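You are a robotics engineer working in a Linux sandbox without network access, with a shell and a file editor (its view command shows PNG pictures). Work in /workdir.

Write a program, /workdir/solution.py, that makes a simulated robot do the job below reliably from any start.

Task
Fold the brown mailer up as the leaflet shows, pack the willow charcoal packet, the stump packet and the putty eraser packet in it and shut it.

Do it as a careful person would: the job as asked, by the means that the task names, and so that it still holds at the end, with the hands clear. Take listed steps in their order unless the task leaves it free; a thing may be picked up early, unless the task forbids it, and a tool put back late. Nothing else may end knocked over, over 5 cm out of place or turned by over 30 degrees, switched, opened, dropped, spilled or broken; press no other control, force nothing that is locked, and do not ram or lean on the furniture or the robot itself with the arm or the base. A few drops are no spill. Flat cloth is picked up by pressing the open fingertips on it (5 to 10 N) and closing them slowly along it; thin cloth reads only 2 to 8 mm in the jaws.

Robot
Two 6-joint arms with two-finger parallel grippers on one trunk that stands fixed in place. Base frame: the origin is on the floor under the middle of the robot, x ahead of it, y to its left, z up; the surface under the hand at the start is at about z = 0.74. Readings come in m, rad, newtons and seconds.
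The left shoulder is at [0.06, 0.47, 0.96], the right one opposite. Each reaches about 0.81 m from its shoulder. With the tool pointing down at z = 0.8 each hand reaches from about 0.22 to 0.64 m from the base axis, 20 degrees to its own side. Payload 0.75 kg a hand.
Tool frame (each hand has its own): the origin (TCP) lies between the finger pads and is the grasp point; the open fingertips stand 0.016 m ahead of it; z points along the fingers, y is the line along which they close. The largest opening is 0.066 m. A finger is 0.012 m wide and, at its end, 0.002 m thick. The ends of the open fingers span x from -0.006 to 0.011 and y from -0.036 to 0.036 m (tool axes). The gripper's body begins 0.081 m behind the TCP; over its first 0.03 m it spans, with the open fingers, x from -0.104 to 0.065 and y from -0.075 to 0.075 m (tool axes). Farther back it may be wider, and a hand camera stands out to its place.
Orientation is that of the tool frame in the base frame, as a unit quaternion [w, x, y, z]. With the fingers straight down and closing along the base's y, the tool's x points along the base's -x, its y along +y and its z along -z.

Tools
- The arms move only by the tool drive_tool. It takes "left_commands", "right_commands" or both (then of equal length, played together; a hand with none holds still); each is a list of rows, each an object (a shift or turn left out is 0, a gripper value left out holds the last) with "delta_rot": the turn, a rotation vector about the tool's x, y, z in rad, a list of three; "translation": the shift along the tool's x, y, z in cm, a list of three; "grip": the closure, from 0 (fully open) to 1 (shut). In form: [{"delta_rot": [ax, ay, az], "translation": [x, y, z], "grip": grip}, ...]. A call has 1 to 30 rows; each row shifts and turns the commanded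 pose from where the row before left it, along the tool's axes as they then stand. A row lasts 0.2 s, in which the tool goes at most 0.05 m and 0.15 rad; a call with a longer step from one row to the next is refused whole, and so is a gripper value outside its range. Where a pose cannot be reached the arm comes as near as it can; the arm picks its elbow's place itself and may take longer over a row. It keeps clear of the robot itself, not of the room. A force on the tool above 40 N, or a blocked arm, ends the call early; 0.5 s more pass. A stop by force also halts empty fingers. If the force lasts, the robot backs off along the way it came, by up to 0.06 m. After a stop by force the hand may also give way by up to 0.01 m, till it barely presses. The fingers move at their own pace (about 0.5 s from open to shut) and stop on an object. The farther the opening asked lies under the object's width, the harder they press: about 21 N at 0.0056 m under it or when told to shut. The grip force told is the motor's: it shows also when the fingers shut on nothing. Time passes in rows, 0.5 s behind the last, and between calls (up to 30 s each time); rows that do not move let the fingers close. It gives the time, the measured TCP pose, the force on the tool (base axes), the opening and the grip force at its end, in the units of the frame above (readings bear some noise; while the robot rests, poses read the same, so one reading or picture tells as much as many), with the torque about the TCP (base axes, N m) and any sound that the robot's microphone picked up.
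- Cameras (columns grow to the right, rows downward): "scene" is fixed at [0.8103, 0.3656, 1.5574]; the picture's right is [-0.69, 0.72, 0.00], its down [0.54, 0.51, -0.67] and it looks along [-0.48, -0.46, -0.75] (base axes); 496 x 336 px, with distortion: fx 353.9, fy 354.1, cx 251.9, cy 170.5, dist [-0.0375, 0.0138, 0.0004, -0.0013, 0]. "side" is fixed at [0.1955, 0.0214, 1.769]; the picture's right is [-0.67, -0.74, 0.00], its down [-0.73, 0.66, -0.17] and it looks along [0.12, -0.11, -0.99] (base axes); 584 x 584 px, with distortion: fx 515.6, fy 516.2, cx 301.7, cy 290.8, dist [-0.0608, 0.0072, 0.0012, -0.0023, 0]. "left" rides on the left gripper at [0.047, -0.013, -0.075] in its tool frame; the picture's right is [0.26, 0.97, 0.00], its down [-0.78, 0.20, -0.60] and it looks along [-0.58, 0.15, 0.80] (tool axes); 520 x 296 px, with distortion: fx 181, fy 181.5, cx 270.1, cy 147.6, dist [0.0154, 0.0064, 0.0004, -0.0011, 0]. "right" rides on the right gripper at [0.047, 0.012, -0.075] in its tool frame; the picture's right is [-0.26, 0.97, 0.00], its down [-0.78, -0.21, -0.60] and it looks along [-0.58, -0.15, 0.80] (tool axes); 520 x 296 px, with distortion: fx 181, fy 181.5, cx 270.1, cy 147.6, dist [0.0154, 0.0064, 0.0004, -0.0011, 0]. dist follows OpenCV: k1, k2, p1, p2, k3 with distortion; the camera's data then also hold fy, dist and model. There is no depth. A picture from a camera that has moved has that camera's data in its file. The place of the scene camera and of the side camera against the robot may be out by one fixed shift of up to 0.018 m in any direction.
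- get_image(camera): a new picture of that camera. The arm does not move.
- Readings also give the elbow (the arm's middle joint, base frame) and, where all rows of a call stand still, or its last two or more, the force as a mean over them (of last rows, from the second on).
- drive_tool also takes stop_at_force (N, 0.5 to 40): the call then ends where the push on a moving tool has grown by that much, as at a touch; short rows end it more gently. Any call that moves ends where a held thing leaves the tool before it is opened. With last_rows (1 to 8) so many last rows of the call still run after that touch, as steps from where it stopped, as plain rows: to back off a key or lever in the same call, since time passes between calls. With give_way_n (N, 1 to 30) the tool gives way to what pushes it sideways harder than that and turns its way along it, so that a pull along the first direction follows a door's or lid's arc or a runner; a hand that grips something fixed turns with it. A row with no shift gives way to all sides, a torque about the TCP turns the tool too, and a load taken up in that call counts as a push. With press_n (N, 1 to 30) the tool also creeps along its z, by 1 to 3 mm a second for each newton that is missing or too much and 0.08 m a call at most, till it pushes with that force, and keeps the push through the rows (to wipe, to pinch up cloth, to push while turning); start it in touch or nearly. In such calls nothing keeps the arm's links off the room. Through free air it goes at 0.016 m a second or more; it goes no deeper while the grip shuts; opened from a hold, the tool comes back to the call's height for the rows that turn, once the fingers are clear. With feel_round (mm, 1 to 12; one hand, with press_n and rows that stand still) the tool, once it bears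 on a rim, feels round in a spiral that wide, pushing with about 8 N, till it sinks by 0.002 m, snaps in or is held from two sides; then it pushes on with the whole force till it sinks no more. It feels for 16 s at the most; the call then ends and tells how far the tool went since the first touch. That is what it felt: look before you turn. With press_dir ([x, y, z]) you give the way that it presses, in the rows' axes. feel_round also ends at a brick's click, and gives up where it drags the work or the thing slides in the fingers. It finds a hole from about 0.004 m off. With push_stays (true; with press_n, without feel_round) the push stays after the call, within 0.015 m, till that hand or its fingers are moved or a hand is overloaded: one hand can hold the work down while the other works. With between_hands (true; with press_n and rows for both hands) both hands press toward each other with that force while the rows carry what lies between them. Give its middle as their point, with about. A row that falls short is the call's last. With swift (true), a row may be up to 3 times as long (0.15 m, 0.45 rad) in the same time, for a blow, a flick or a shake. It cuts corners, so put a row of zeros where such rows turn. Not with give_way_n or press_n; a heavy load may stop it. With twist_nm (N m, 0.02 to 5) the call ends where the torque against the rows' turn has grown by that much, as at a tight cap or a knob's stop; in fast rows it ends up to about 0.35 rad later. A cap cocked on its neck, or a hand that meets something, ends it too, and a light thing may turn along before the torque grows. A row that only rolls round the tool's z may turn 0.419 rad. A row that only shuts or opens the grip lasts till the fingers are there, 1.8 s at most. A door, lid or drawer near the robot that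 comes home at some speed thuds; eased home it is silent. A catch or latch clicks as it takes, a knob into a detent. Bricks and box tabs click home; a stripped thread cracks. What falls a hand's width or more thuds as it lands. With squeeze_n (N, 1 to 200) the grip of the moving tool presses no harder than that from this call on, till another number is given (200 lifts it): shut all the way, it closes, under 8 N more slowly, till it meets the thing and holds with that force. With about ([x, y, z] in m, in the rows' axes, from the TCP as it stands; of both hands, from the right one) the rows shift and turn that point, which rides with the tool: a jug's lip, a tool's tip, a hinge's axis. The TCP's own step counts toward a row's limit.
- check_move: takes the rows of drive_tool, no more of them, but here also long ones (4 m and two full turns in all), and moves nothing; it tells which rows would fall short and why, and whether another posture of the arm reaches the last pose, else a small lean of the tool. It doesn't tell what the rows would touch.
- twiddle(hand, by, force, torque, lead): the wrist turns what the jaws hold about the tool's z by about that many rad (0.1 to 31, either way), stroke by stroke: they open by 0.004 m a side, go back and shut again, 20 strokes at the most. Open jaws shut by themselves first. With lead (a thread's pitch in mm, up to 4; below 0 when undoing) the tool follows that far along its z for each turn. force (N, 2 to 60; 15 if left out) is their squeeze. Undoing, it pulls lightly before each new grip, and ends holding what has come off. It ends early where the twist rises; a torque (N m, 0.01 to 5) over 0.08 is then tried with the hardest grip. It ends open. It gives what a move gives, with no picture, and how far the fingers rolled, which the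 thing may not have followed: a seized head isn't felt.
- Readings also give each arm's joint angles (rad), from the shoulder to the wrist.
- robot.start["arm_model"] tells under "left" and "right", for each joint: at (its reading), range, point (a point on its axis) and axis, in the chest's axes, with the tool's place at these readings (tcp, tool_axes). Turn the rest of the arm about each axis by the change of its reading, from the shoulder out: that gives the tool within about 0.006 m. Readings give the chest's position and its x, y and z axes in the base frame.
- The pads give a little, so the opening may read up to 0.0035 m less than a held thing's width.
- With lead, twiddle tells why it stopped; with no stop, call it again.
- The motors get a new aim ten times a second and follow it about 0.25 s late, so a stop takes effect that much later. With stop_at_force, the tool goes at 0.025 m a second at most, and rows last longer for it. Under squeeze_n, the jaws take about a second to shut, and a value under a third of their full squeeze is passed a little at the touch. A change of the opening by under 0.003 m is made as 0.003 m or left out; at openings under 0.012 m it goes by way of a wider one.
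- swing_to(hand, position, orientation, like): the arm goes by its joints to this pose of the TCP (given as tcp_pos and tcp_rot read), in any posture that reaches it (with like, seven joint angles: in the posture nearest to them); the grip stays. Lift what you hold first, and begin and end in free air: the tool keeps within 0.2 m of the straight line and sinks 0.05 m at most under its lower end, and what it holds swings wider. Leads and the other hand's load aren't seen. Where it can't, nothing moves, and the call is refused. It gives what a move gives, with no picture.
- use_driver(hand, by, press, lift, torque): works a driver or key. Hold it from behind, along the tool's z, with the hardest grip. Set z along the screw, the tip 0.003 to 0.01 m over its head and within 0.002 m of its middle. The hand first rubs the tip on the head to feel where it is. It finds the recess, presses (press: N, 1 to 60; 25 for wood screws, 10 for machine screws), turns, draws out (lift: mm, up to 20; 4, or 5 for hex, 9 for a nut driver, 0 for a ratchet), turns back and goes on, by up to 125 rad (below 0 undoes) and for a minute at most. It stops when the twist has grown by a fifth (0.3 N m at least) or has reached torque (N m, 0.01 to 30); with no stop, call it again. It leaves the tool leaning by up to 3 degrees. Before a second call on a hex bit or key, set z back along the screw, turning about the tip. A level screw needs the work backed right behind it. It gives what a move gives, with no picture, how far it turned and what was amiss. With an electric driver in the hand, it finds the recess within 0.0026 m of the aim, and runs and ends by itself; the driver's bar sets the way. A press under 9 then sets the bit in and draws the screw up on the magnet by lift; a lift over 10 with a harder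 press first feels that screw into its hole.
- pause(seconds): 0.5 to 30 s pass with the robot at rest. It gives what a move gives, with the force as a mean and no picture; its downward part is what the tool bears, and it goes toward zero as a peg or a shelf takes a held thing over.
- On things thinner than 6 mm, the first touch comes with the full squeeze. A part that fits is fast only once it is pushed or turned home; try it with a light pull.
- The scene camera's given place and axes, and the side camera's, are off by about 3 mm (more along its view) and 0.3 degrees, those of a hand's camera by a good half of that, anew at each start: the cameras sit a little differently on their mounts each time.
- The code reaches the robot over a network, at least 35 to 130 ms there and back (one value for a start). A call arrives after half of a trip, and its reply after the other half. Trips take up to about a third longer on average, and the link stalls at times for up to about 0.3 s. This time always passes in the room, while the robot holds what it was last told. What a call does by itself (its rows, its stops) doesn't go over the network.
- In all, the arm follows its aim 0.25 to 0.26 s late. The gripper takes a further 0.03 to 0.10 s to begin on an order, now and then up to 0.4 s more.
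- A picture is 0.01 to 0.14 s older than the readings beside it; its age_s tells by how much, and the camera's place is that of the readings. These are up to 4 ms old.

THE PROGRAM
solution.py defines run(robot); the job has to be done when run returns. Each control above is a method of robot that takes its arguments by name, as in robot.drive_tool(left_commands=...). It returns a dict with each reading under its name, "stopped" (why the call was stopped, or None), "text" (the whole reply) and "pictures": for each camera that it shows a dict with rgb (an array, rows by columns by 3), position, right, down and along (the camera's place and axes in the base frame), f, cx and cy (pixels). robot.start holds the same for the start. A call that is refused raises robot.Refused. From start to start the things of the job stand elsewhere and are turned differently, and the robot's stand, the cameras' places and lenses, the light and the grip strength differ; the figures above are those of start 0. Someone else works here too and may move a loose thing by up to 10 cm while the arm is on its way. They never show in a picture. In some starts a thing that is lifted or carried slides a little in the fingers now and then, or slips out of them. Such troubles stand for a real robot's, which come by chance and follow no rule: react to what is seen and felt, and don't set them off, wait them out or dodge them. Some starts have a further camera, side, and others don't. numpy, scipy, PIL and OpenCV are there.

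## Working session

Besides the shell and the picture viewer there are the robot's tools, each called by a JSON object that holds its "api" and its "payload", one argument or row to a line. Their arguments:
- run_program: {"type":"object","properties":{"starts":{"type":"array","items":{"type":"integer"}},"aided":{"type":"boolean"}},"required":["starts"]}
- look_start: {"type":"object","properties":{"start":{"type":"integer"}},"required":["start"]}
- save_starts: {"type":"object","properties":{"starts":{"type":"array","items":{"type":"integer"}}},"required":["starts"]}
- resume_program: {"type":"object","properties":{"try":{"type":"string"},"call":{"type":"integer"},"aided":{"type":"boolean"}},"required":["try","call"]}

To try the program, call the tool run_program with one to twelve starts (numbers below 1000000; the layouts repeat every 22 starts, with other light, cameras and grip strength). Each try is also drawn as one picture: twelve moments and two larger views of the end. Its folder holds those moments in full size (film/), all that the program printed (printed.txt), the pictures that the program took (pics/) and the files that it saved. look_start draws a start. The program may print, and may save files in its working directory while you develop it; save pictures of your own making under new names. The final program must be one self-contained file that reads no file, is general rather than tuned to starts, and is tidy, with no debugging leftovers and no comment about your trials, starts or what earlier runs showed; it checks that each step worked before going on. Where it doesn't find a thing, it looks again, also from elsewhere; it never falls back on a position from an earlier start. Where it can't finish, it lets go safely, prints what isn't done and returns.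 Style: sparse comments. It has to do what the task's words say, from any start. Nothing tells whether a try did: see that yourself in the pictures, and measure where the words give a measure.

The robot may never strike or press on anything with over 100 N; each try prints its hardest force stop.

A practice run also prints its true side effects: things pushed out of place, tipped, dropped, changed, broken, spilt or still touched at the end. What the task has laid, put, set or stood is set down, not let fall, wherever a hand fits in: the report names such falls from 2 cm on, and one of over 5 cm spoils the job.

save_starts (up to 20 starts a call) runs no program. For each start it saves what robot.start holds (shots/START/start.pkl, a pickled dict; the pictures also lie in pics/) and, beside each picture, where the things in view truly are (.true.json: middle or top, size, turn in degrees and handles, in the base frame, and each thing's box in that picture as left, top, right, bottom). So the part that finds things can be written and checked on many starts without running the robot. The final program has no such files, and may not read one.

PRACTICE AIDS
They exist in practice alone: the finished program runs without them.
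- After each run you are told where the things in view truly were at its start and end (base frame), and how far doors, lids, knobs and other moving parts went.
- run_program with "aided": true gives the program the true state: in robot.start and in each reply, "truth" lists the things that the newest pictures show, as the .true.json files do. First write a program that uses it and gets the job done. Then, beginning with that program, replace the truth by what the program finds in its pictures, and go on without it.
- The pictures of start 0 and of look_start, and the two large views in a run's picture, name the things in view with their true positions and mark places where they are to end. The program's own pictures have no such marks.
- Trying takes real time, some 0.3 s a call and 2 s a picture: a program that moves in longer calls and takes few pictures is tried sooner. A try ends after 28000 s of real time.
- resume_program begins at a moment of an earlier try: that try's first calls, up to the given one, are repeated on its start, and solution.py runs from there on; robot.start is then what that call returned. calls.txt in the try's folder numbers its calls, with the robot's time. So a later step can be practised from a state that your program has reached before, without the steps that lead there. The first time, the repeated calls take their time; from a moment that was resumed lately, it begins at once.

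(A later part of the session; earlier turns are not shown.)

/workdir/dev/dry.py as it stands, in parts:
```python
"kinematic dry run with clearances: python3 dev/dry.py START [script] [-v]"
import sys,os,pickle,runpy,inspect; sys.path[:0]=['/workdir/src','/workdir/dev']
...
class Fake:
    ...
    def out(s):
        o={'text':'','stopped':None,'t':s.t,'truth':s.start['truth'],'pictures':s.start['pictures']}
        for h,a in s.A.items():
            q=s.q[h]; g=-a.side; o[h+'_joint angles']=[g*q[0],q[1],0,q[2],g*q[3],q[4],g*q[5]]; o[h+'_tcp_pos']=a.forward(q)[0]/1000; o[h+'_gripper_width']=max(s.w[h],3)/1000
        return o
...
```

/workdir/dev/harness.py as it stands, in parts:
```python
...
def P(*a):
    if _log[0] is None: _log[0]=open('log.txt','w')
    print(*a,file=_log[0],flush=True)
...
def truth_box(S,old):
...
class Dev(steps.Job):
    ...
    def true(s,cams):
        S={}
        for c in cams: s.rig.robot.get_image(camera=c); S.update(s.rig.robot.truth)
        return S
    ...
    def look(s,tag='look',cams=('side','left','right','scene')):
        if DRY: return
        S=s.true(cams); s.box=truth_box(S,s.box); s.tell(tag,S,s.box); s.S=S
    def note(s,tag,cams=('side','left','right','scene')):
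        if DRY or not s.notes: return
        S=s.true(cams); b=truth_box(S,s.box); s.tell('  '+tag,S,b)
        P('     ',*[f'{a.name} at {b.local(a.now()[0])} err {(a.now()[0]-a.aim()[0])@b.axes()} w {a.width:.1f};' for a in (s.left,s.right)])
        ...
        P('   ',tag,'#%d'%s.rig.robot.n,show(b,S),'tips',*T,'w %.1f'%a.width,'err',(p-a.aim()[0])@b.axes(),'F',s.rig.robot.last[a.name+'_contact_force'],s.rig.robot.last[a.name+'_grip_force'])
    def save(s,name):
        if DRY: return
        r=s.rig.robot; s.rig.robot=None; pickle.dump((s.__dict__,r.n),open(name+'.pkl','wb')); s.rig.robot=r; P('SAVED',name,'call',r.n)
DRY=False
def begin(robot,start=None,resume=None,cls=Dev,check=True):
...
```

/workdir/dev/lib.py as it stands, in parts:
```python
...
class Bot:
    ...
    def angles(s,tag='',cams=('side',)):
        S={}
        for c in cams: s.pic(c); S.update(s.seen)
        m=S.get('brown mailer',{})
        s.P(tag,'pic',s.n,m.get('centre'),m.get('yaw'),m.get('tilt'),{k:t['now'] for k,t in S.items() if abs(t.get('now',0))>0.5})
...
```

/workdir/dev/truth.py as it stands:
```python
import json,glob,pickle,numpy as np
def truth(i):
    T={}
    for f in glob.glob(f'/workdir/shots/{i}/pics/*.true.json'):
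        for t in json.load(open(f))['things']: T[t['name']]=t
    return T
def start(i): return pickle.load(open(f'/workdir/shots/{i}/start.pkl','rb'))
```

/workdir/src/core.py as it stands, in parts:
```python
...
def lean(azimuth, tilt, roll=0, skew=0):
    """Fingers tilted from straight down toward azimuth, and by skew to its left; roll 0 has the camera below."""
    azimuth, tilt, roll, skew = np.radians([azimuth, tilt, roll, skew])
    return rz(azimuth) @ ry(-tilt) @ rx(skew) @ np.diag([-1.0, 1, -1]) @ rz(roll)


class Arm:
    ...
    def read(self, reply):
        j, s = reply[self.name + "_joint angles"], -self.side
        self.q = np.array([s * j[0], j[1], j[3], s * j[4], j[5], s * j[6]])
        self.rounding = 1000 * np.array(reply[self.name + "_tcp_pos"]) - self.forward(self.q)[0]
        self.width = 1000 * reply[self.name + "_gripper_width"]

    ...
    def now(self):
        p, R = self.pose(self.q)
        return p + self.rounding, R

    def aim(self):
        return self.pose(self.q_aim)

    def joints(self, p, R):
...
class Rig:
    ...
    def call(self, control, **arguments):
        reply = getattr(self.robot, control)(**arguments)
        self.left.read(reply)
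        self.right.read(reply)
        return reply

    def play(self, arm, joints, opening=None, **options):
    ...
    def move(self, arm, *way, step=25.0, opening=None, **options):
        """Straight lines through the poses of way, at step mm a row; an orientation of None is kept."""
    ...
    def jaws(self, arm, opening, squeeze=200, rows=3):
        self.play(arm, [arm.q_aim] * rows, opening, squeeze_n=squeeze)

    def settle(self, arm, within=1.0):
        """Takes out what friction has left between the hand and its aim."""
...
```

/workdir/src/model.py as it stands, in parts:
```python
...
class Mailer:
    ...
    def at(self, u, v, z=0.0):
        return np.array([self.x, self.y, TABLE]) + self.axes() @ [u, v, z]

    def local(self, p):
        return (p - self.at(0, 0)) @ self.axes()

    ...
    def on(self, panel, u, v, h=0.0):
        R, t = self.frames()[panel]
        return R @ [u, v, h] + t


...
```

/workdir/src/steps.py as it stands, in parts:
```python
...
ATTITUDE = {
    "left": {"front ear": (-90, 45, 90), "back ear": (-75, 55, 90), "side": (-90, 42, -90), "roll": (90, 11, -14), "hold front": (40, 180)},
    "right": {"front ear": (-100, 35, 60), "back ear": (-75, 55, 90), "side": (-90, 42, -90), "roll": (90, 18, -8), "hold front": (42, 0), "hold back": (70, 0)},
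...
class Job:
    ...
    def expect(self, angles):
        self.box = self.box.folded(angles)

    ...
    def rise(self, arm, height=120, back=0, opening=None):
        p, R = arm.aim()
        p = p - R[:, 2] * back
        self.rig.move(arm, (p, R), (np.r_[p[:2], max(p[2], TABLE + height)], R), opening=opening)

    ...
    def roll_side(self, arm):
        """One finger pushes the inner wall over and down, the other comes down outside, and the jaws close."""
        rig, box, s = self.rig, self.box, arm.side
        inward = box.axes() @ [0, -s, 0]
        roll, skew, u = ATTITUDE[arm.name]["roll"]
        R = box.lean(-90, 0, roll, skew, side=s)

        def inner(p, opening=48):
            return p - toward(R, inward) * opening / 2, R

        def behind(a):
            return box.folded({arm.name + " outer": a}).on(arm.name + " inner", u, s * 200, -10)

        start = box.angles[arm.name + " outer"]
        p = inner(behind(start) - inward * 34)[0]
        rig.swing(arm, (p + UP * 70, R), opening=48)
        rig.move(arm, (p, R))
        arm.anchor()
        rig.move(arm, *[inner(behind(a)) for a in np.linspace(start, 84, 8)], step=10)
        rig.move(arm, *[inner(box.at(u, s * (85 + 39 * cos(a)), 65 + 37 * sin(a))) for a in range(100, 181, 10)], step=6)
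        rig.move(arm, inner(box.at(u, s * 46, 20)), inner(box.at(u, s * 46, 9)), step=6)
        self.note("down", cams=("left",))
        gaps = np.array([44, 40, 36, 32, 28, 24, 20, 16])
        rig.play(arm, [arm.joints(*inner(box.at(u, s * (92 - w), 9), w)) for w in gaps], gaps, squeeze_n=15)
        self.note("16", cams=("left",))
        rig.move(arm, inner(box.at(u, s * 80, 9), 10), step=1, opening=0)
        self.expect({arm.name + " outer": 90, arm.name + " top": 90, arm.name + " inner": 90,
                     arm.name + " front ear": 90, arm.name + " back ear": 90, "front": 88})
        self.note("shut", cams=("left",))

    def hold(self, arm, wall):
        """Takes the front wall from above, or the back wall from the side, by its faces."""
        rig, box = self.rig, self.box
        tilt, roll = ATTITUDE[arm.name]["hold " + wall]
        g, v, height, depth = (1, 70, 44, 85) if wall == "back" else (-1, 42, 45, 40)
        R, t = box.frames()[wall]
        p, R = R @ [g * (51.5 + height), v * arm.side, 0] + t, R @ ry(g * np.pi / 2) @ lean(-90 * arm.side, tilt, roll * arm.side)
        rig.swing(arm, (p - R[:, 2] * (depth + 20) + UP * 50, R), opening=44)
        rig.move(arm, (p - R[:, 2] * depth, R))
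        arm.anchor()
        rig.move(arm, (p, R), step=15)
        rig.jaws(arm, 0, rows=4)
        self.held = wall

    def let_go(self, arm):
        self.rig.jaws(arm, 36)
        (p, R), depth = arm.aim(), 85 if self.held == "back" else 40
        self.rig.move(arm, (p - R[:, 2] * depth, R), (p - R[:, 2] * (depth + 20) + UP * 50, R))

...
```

View /workdir/v/a.png

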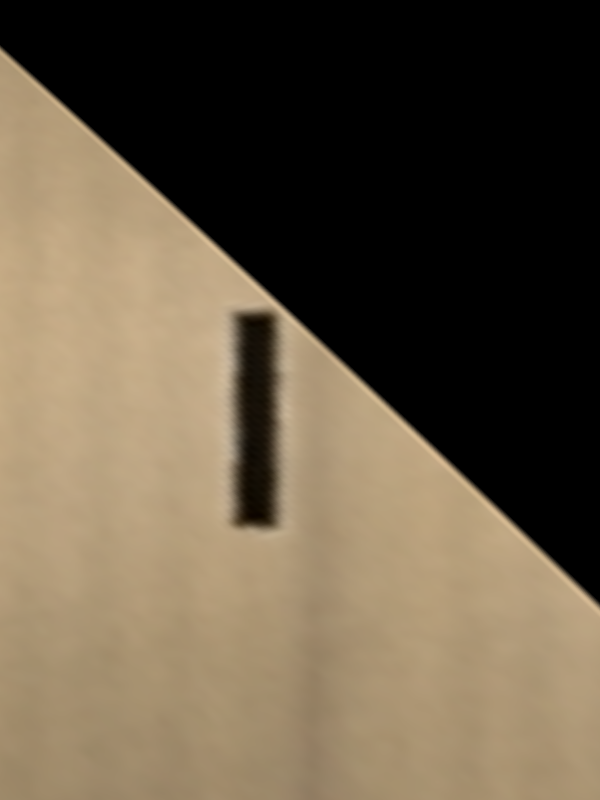

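```bash
cd /workdir; python3 - <<'E'
s=open('dev/harness.py').read()
s=s.replace("    def save(s,name):","""    def tab(s,tag,h='left',cams=None):
        if DRY: return
        S=s.true(cams or (h,)); b=truth_box(S,s.box); a=s.left if h=='left' else s.right; A=[b.angles[f'{h} {k}'] for k in ('outer','top','inner')]
        P('  ',tag,'#%d'%s.rig.robot.n,np.array(A),'tab',b.local(b.on(h+' inner',0,a.side*222.1))[1:].round(2).tolist(),'w %.1f'%a.width,'at',b.local(a.now()[0]),'f/b %.0f %.0f'%(b.angles['front'],b.angles['back']),'tilt',S.get('brown mailer',{}).get('tilt'),[k for k in ('outer','top','inner') if f'{h} {k}' not in S] or '')
    def save(s,name):""")
open('dev/harness.py','w').write(s)
s=open('dev/dry.py').read()
s=s.replace("o[h+'_gripper_width']=","o[h+'_contact_force']=[0,0,0]; o[h+'_gripper_width']=")
open('dev/dry.py','w').write(s)
E
cat > solution.py <<'E'
import sys; sys.path.insert(0,'/workdir/dev')
from harness import *
def run(robot):
    J=begin(robot,resume='056_start6/i',check=False); L,R=J.left,J.right; rig=J.rig; b=J.box
    J.tab('0'); rig.jaws(L,0,squeeze=21); J.tab('21'); rig.call('pause',seconds=5); J.tab('wait')
    rig.jaws(L,0,squeeze=6); J.tab('6')
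    p,M=L.aim()
    for t in (-4,-8,-12,-16,-8,0):
        try: rig.move(L,(p,b.lean(-90,t,90,11)))
        except Trouble as e: P(e)
        J.tab('t%d'%t)
    rig.jaws(L,13); J.tab('13'); rig.call('pause',seconds=5); J.tab('wait')
E
python3 dev/dry.py 6 | tail -3
```

```text
9   | rail>front 17 [-14.  85.   9.] | touches left front ear,left inner,left outer,left top,front
12   |  | touches left inner
time 10
```

{"api": "resume_program", "payload": {
  "try": "056_start6",
  "call": 305,
  "aided": true
}}

```text
start 6: the program ran to its end; ended at 447 s after 23 calls; force stops 0; side effects: mailer back is still touched; picture: runs/058_start6/film.png
truly, at the start (base frame, m): brown mailer middle [0.311, 0.045, 0.741], turned -90.0 degrees; willow charcoal packet middle [0.506, -0.397, 0.766], turned -151.0 degrees; brown mailer inside top [0.315, 0.045, 0.743], turned -90.0 degrees; stump packet middle [0.464, -0.323, 0.766], turned -151.0 degrees; putty eraser packet middle [0.422, -0.249, 0.766], turned -151.0 degrees; brown mailer front wall middle [0.229, 0.045, 0.741], turned to 0.0 degrees (shut 90.0, open 0.0); brown mailer right front ear middle [0.23, -0.063, 0.741], turned to -0.0 degrees (shut 90.0, open 0.0); brown mailer right outer wall middle [0.311, -0.075, 0.741], turned to -0.0 degrees (shut 90.0, open 0.0); brown mailer right wall top middle [0.311, -0.11, 0.741], turned to -0.0 degrees (shut 90.0, open 0.0); brown mailer back wall middle [0.395, 0.044, 0.741], turned to -0.0 degrees (shut 90.0, open 0.0); brown mailer right back ear middle [0.393, -0.063, 0.741], turned to 0.0 degrees (shut 90.0, open 0.0); brown mailer right inner wall middle [0.311, -0.144, 0.741], turned to -0.0 degrees (shut 90.0, open 0.0); brown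 mailer left front ear middle [0.23, 0.152, 0.741], turned to -0.0 degrees (shut 90.0, open 0.0); brown mailer left outer wall middle [0.311, 0.165, 0.741], turned to -0.0 degrees (shut 90.0, open 0.0); brown mailer left back ear middle [0.393, 0.152, 0.741], turned to 0.0 degrees (shut 90.0, open 0.0); brown mailer lid middle [0.476, 0.044, 0.741], turned to -0.0 degrees (shut 90.0, open 0.0)
truly, at the end (base frame, m): brown mailer middle [0.394, 0.148, 0.742], turned -91.0 degrees; willow charcoal packet middle [0.506, -0.397, 0.766], turned -151.0 degrees; brown mailer inside top [0.398, 0.148, 0.743], turned -91.0 degrees; stump packet middle [0.464, -0.323, 0.766], turned -151.0 degrees; putty eraser packet middle [0.422, -0.249, 0.766], turned -151.0 degrees; brown mailer left front ear middle [0.362, 0.234, 0.774], turned to 89.4 degrees (shut 90.0, open 0.0); brown mailer left outer wall middle [0.395, 0.237, 0.773], turned to 89.6 degrees (shut 90.0, open 0.0); brown mailer left inner wall middle [0.395, 0.23, 0.775], turned to 100.9 degrees (shut 90.0, open 0.0); brown mailer right back ear middle [0.446, 0.04, 0.772], turned to -4.0 degrees (shut 90.0, open 0.0); brown mailer left wall top middle [0.395, 0.233, 0.805], turned to 78.3 degrees (shut 90.0, open 0.0); brown mailer left back ear middle [0.424, 0.233, 0.772], turned to 89.5 degrees (shut 90.0, open 0.0); brown mailer right lid wing middle [0.445, 0.047, 0.854], turned to 0.6 degrees (shut 90.0, open 0.0); brown mailer right outer wall middle [0.392, 0.028, 0.742], turned to 0.7 degrees (shut 90.0, open 0.0); brown mailer back wall middle [0.446, 0.147, 0.773], turned to 89.3 degrees (shut 90.0, open 0.0); brown mailer front wall middle [0.338, 0.149, 0.772], turned to 82.4 degrees (shut 90.0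, open 0.0); brown mailer right wall top middle [0.391, -0.007, 0.742], turned to -0.1 degrees (shut 90.0, open 0.0)
truly, parts that move: brown mailer front wall turns from 90 (shut) to 0 (open) degrees: 0 at the start, 0 to 87.2 on the way, 82.4 at the end; brown mailer right front ear turns from 90 (shut) to 0 (open) degrees: -0 at the start, -9.9 to -0 on the way, -9.9 at the end; brown mailer right outer wall turns from 90 (shut) to 0 (open) degrees: -0 at the start, -0 to 0.7 on the way, 0.7 at the end; brown mailer right wall top turns from 90 (shut) to 0 (open) degrees: -0 at the start, -0.1 to -0 on the way, -0.1 at the end; brown mailer back wall turns from 90 (shut) to 0 (open) degrees: -0 at the start, -0 to 89.5 on the way, 89.3 at the end; brown mailer right back ear turns from 90 (shut) to 0 (open) degrees: 0 at the start, -4.1 to 0 on the way, -4 at the end; brown mailer right inner wall turns from 90 (shut) to 0 (open) degrees: -0 at the start, -0.3 to -0 on the way, -0.3 at the end; brown mailer left front ear turns from 90 (shut) to 0 (open) degrees: -0 at the start, -0 to 90.1 on the way, 89.4 at the end
```

```bash
cd /workdir; cat $(ls -d runs/*_start* | tail -1)/log.txt | cut -c1-160
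```

```text
   0 #306 [ 89.9  69.4 108.8] tab [79.88, 2.81] w 13.3 at [-16.1  84.8   9.3] f/b 85 89 tilt 0 
   21 #308 [ 90.   70.3 109.7] tab [81.85, 2.66] w 8.6 at [-16.   87.1   9.2] f/b 85 89 tilt 0 
   wait #310 [ 90.   70.3 109.7] tab [81.85, 2.66] w 8.6 at [-16.1  87.    9.7] f/b 85 89 tilt 0 
   6 #312 [ 90.   70.3 109.7] tab [81.85, 2.66] w 9.0 at [-16.1  87.1   9.7] f/b 85 89 tilt 0 
   t-4 #314 [ 90.3  74.4 105.8] tab [81.92, 2.16] w 9.0 at [-15.9  87.3   8.9] f/b 84 89 tilt 0 
   t-8 #316 [ 90.4  77.6 102.7] tab [81.94, 1.78] w 10.1 at [-16.   87.7   8.5] f/b 83 89 tilt 0 
   t-12 #318 [ 90.4  78.5 101.8] tab [81.92, 1.67] w 14.0 at [-15.4  89.2   8.9] f/b 83 89 tilt 0 
   t-16 #320 [ 90.4  79.2 101.1] tab [81.9, 1.59] w 17.9 at [-15.6  90.9   8.5] f/b 83 89 tilt 0 
   t-8 #322 [ 90.4  79.1 101.2] tab [81.91, 1.6] w 9.7 at [-16.   87.3   9.2] f/b 82 89 tilt 0 
   t0 #324 [ 89.7  78.3 102. ] tab [81.93, 1.77] w 9.0 at [-15.9  87.3   9.1] f/b 82 89 tilt 0 
   13 #326 [ 89.6  78.3 100.9] tab [80.7, 1.8] w 12.9 at [-16.9  86.8   9.2] f/b 82 89 tilt 0 
   wait #328 [ 89.6  78.3 100.9] tab [80.7, 1.8] w 12.9 at [-16.9  86.5  10. ] f/b 82 89 tilt 0 
```

```bash
cd /workdir
python3 - <<'E'
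s=open('src/steps.py').read()
s=s.replace('"roll": (90, 11, -14)','"roll": (90, 13, -4)')
i=s.index('        self.note("down", cams=("left",))'); j=s.index('    def hold(self')
s=s[:i]+'''        self.tab("down", arm.name)
        gaps = np.array([44, 40, 36, 32, 28, 24, 20, 16])
        rig.play(arm, [arm.joints(*inner(box.at(u, s * (92 - w), 9), w)) for w in gaps], gaps, squeeze_n=15)
        p = box.at(u, s * 85.5, 9)
        rig.move(arm, (p, R), step=1, opening=0)
        rig.jaws(arm, 0, squeeze=21)
        self.tab("shut", arm.name)
        rig.jaws(arm, 0, squeeze=6, rows=1)
        rig.move(arm, *[(p, box.lean(-90, -tilt, roll, skew, side=s)) for tilt in (3, 6, 9, 9)])
        self.tab("tilted", arm.name)
        rig.jaws(arm, 24, rows=1)
        self.tab("open", arm.name)
        self.expect({arm.name + " outer": 90, arm.name + " top": 90, arm.name + " inner": 90,
                     arm.name + " front ear": 90, arm.name + " back ear": 90, "front": 88})
        rig.move(arm, (p - R[:, 2] * 40, R), (box.at(u, s * 85, 82), R))
        rig.jaws(arm, 0, rows=1)
        rig.settle(arm)
        arm.pressing = True
        rig.move(arm, (box.at(u, s * 84, 59), R), step=3)
        self.tab("pressed", arm.name)
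        arm.pressing = False
        self.rise(arm, back=70)

'''+s[j:]
open('src/steps.py','w').write(s)
E
cat > solution.py <<'E'
import sys; sys.path.insert(0,'/workdir/dev')
from harness import *
def run(robot):
    J=begin(robot,resume='053_start6/h'); L,R=J.left,J.right; rig=J.rig; c=('left',)
    J.roll_side(L); J.tab('end'); J.let_go(R); J.look(); J.save('j')
E
python3 dev/dry.py 6 | tail -3
```

```text
5 roll_side  | roll 11  | touches left inner,left outer,left back ear,left front ear,left top
5 let_go  | table 15 cam; lump>right wing 16 [ 48. -70.  43.] | touches 
time 37
```

{"api": "resume_program", "payload": {
  "try": "053_start6",
  "call": 288,
  "aided": true
}}

```text
start 6: the program ran to its end; ended at 440 s after 46 calls; force stops 0; side effects: none; picture: runs/059_start6/film.png
truly, at the start (base frame, m): brown mailer middle [0.311, 0.045, 0.741], turned -90.0 degrees; willow charcoal packet middle [0.506, -0.397, 0.766], turned -151.0 degrees; brown mailer inside top [0.315, 0.045, 0.743], turned -90.0 degrees; stump packet middle [0.464, -0.323, 0.766], turned -151.0 degrees; putty eraser packet middle [0.422, -0.249, 0.766], turned -151.0 degrees; brown mailer front wall middle [0.229, 0.045, 0.741], turned to 0.0 degrees (shut 90.0, open 0.0); brown mailer right front ear middle [0.23, -0.063, 0.741], turned to -0.0 degrees (shut 90.0, open 0.0); brown mailer right outer wall middle [0.311, -0.075, 0.741], turned to -0.0 degrees (shut 90.0, open 0.0); brown mailer right wall top middle [0.311, -0.11, 0.741], turned to -0.0 degrees (shut 90.0, open 0.0); brown mailer back wall middle [0.395, 0.044, 0.741], turned to -0.0 degrees (shut 90.0, open 0.0); brown mailer right back ear middle [0.393, -0.063, 0.741], turned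 to 0.0 degrees (shut 90.0, open 0.0); brown mailer right inner wall middle [0.311, -0.144, 0.741], turned to -0.0 degrees (shut 90.0, open 0.0); brown mailer left front ear middle [0.23, 0.152, 0.741], turned to -0.0 degrees (shut 90.0, open 0.0); brown mailer left outer wall middle [0.311, 0.165, 0.741], turned to -0.0 degrees (shut 90.0, open 0.0); brown mailer left back ear middle [0.393, 0.152, 0.741], turned to 0.0 degrees (shut 90.0, open 0.0); brown mailer lid middle [0.476, 0.044, 0.741], turned to -0.0 degrees (shut 90.0, open 0.0)
truly, at the end (base frame, m): brown mailer middle [0.394, 0.149, 0.741], turned -91.0 degrees; willow charcoal packet middle [0.506, -0.397, 0.766], turned -151.0 degrees; brown mailer inside top [0.398, 0.149, 0.743], turned -91.0 degrees; stump packet middle [0.464, -0.323, 0.766], turned -151.0 degrees; putty eraser packet middle [0.422, -0.249, 0.766], turned -151.0 degrees; brown mailer left wall top middle [0.395, 0.234, 0.804], turned to 94.2 degrees (shut 90.0, open 0.0); brown mailer left lid wing middle [0.448, 0.248, 0.854], turned to 0.7 degrees (shut 90.0, open 0.0); brown mailer right lid wing middle [0.444, 0.048, 0.854], turned to 0.6 degrees (shut 90.0, open 0.0); brown mailer left front ear middle [0.366, 0.235, 0.772], turned to 89.4 degrees (shut 90.0, open 0.0); brown mailer left inner wall middle [0.395, 0.23, 0.773], turned to 85.1 degrees (shut 90.0, open 0.0); brown mailer left outer wall middle [0.395, 0.237, 0.773], turned to 89.6 degrees (shut 90.0, open 0.0); brown mailer lid middle [0.446, 0.148, 0.854], turned to -0.2 degrees (shut 90.0, open 0.0); brown mailer tuck flap middle [0.447, 0.148, 0.932], turned to -0.0 degrees (shut 90.0, open 0.0); brown mailer left back ear middle [0.425, 0.233, 0.772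], turned to 89.4 degrees (shut 90.0, open 0.0); brown mailer right back ear middle [0.445, 0.04, 0.772], turned to -4.0 degrees (shut 90.0, open 0.0); brown mailer front wall middle [0.341, 0.15, 0.773], turned to 88.5 degrees (shut 90.0, open 0.0)
truly, parts that move: brown mailer front wall turns from 90 (shut) to 0 (open) degrees: 0 at the start, 0 to 88.5 on the way, 88.5 at the end; brown mailer right front ear turns from 90 (shut) to 0 (open) degrees: -0 at the start, -9.9 to -0 on the way, -9.9 at the end; brown mailer right outer wall turns from 90 (shut) to 0 (open) degrees: -0 at the start, -0 to 0.6 on the way, 0.4 at the end; brown mailer right wall top turns from 90 (shut) to 0 (open) degrees: -0 at the start, -0.1 to -0 on the way, -0.1 at the end; brown mailer back wall turns from 90 (shut) to 0 (open) degrees: -0 at the start, -0 to 89.5 on the way, 89.5 at the end; brown mailer right back ear turns from 90 (shut) to 0 (open) degrees: 0 at the start, -4.1 to 0 on the way, -4 at the end; brown mailer right inner wall turns from 90 (shut) to 0 (open) degrees: -0 at the start, -0.3 to -0 on the way, -0.3 at the end; brown mailer left front ear turns from 90 (shut) to 0 (open) degrees: -0 at the start, -0 to 90 on the way, 89.4 at the end
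```

```bash
cd /workdir; cat $(ls -d runs/*_start* | tail -1)/log.txt | cut -c1-160
```

```text
   down #299 [90.1 98.7 45. ] tab [43.62, 11.66] w 48.8 at [-10.1  68.3   7.8] f/b 87 89 tilt 0 
   shut #306 [ 90.   70.5 109.6] tab [81.95, 2.64] w 8.6 at [-10.1  86.9   8. ] f/b 87 90 tilt 0 
  call 310 ['heard: click']
   tilted #311 [ 90.4  79.5 100.8] tab [81.9, 1.55] w 11.3 at [-10.   87.9   7.4] f/b 87 90 tilt 0 
   open #314 [89.6 79.5 99.7] tab [80.67, 1.66] w 24.6 at [-8.5 88.   6.3] f/b 88 90 tilt 0 
   pressed #323 [90.4 94.2 85.6] tab [81.26, -0.2] w 0.0 at [-2.8 81.3 64.3] f/b 88 90 tilt 0 
   end #326 [90.  94.2 85.1] tab [80.69, -0.15] w 0.0 at [-20.3  82.8 128. ] f/b 88 90 tilt 0 ['outer']
look #334 t440 (394 149 -0.9) front=88 back=89? Lfe=89 Lbe=89 Louter=90 Ltop=94 Linner=85 Rfe=-10? Rbe=-4 z 0.741 tilt 0
SAVED j call 334
```

```bash
cd /workdir; ls . src dev; wc -l src/*.py dev/*.py
```

```text
.:
dev
pics
runs
shots
solution.py
src
start0
v

dev:
__pycache__
blank.py
cal1.pkl
cal1.py
cal2.py
cal3.py
cam.py
dry.py
feas.py
harness.py
kin.py
lib.py
mont.py
opt.py
pinch.py
plans.py
search.py
servo1.py
servo2.py
servoD.pkl
truth.py

src:
__pycache__
core.py
model.py
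steps.py
  207 src/core.py
   72 src/model.py
  264 src/steps.py
   36 dev/blank.py
   14 dev/cal1.py
   24 dev/cal2.py
   26 dev/cal3.py
   27 dev/cam.py
   90 dev/dry.py
   32 dev/feas.py
   86 dev/harness.py
   29 dev/kin.py
  127 dev/lib.py
   14 dev/mont.py
   31 dev/opt.py
   39 dev/pinch.py
    7 dev/plans.py
   40 dev/search.py
   18 dev/servo1.py
   20 dev/servo2.py
    7 dev/truth.py
 1210 total
```

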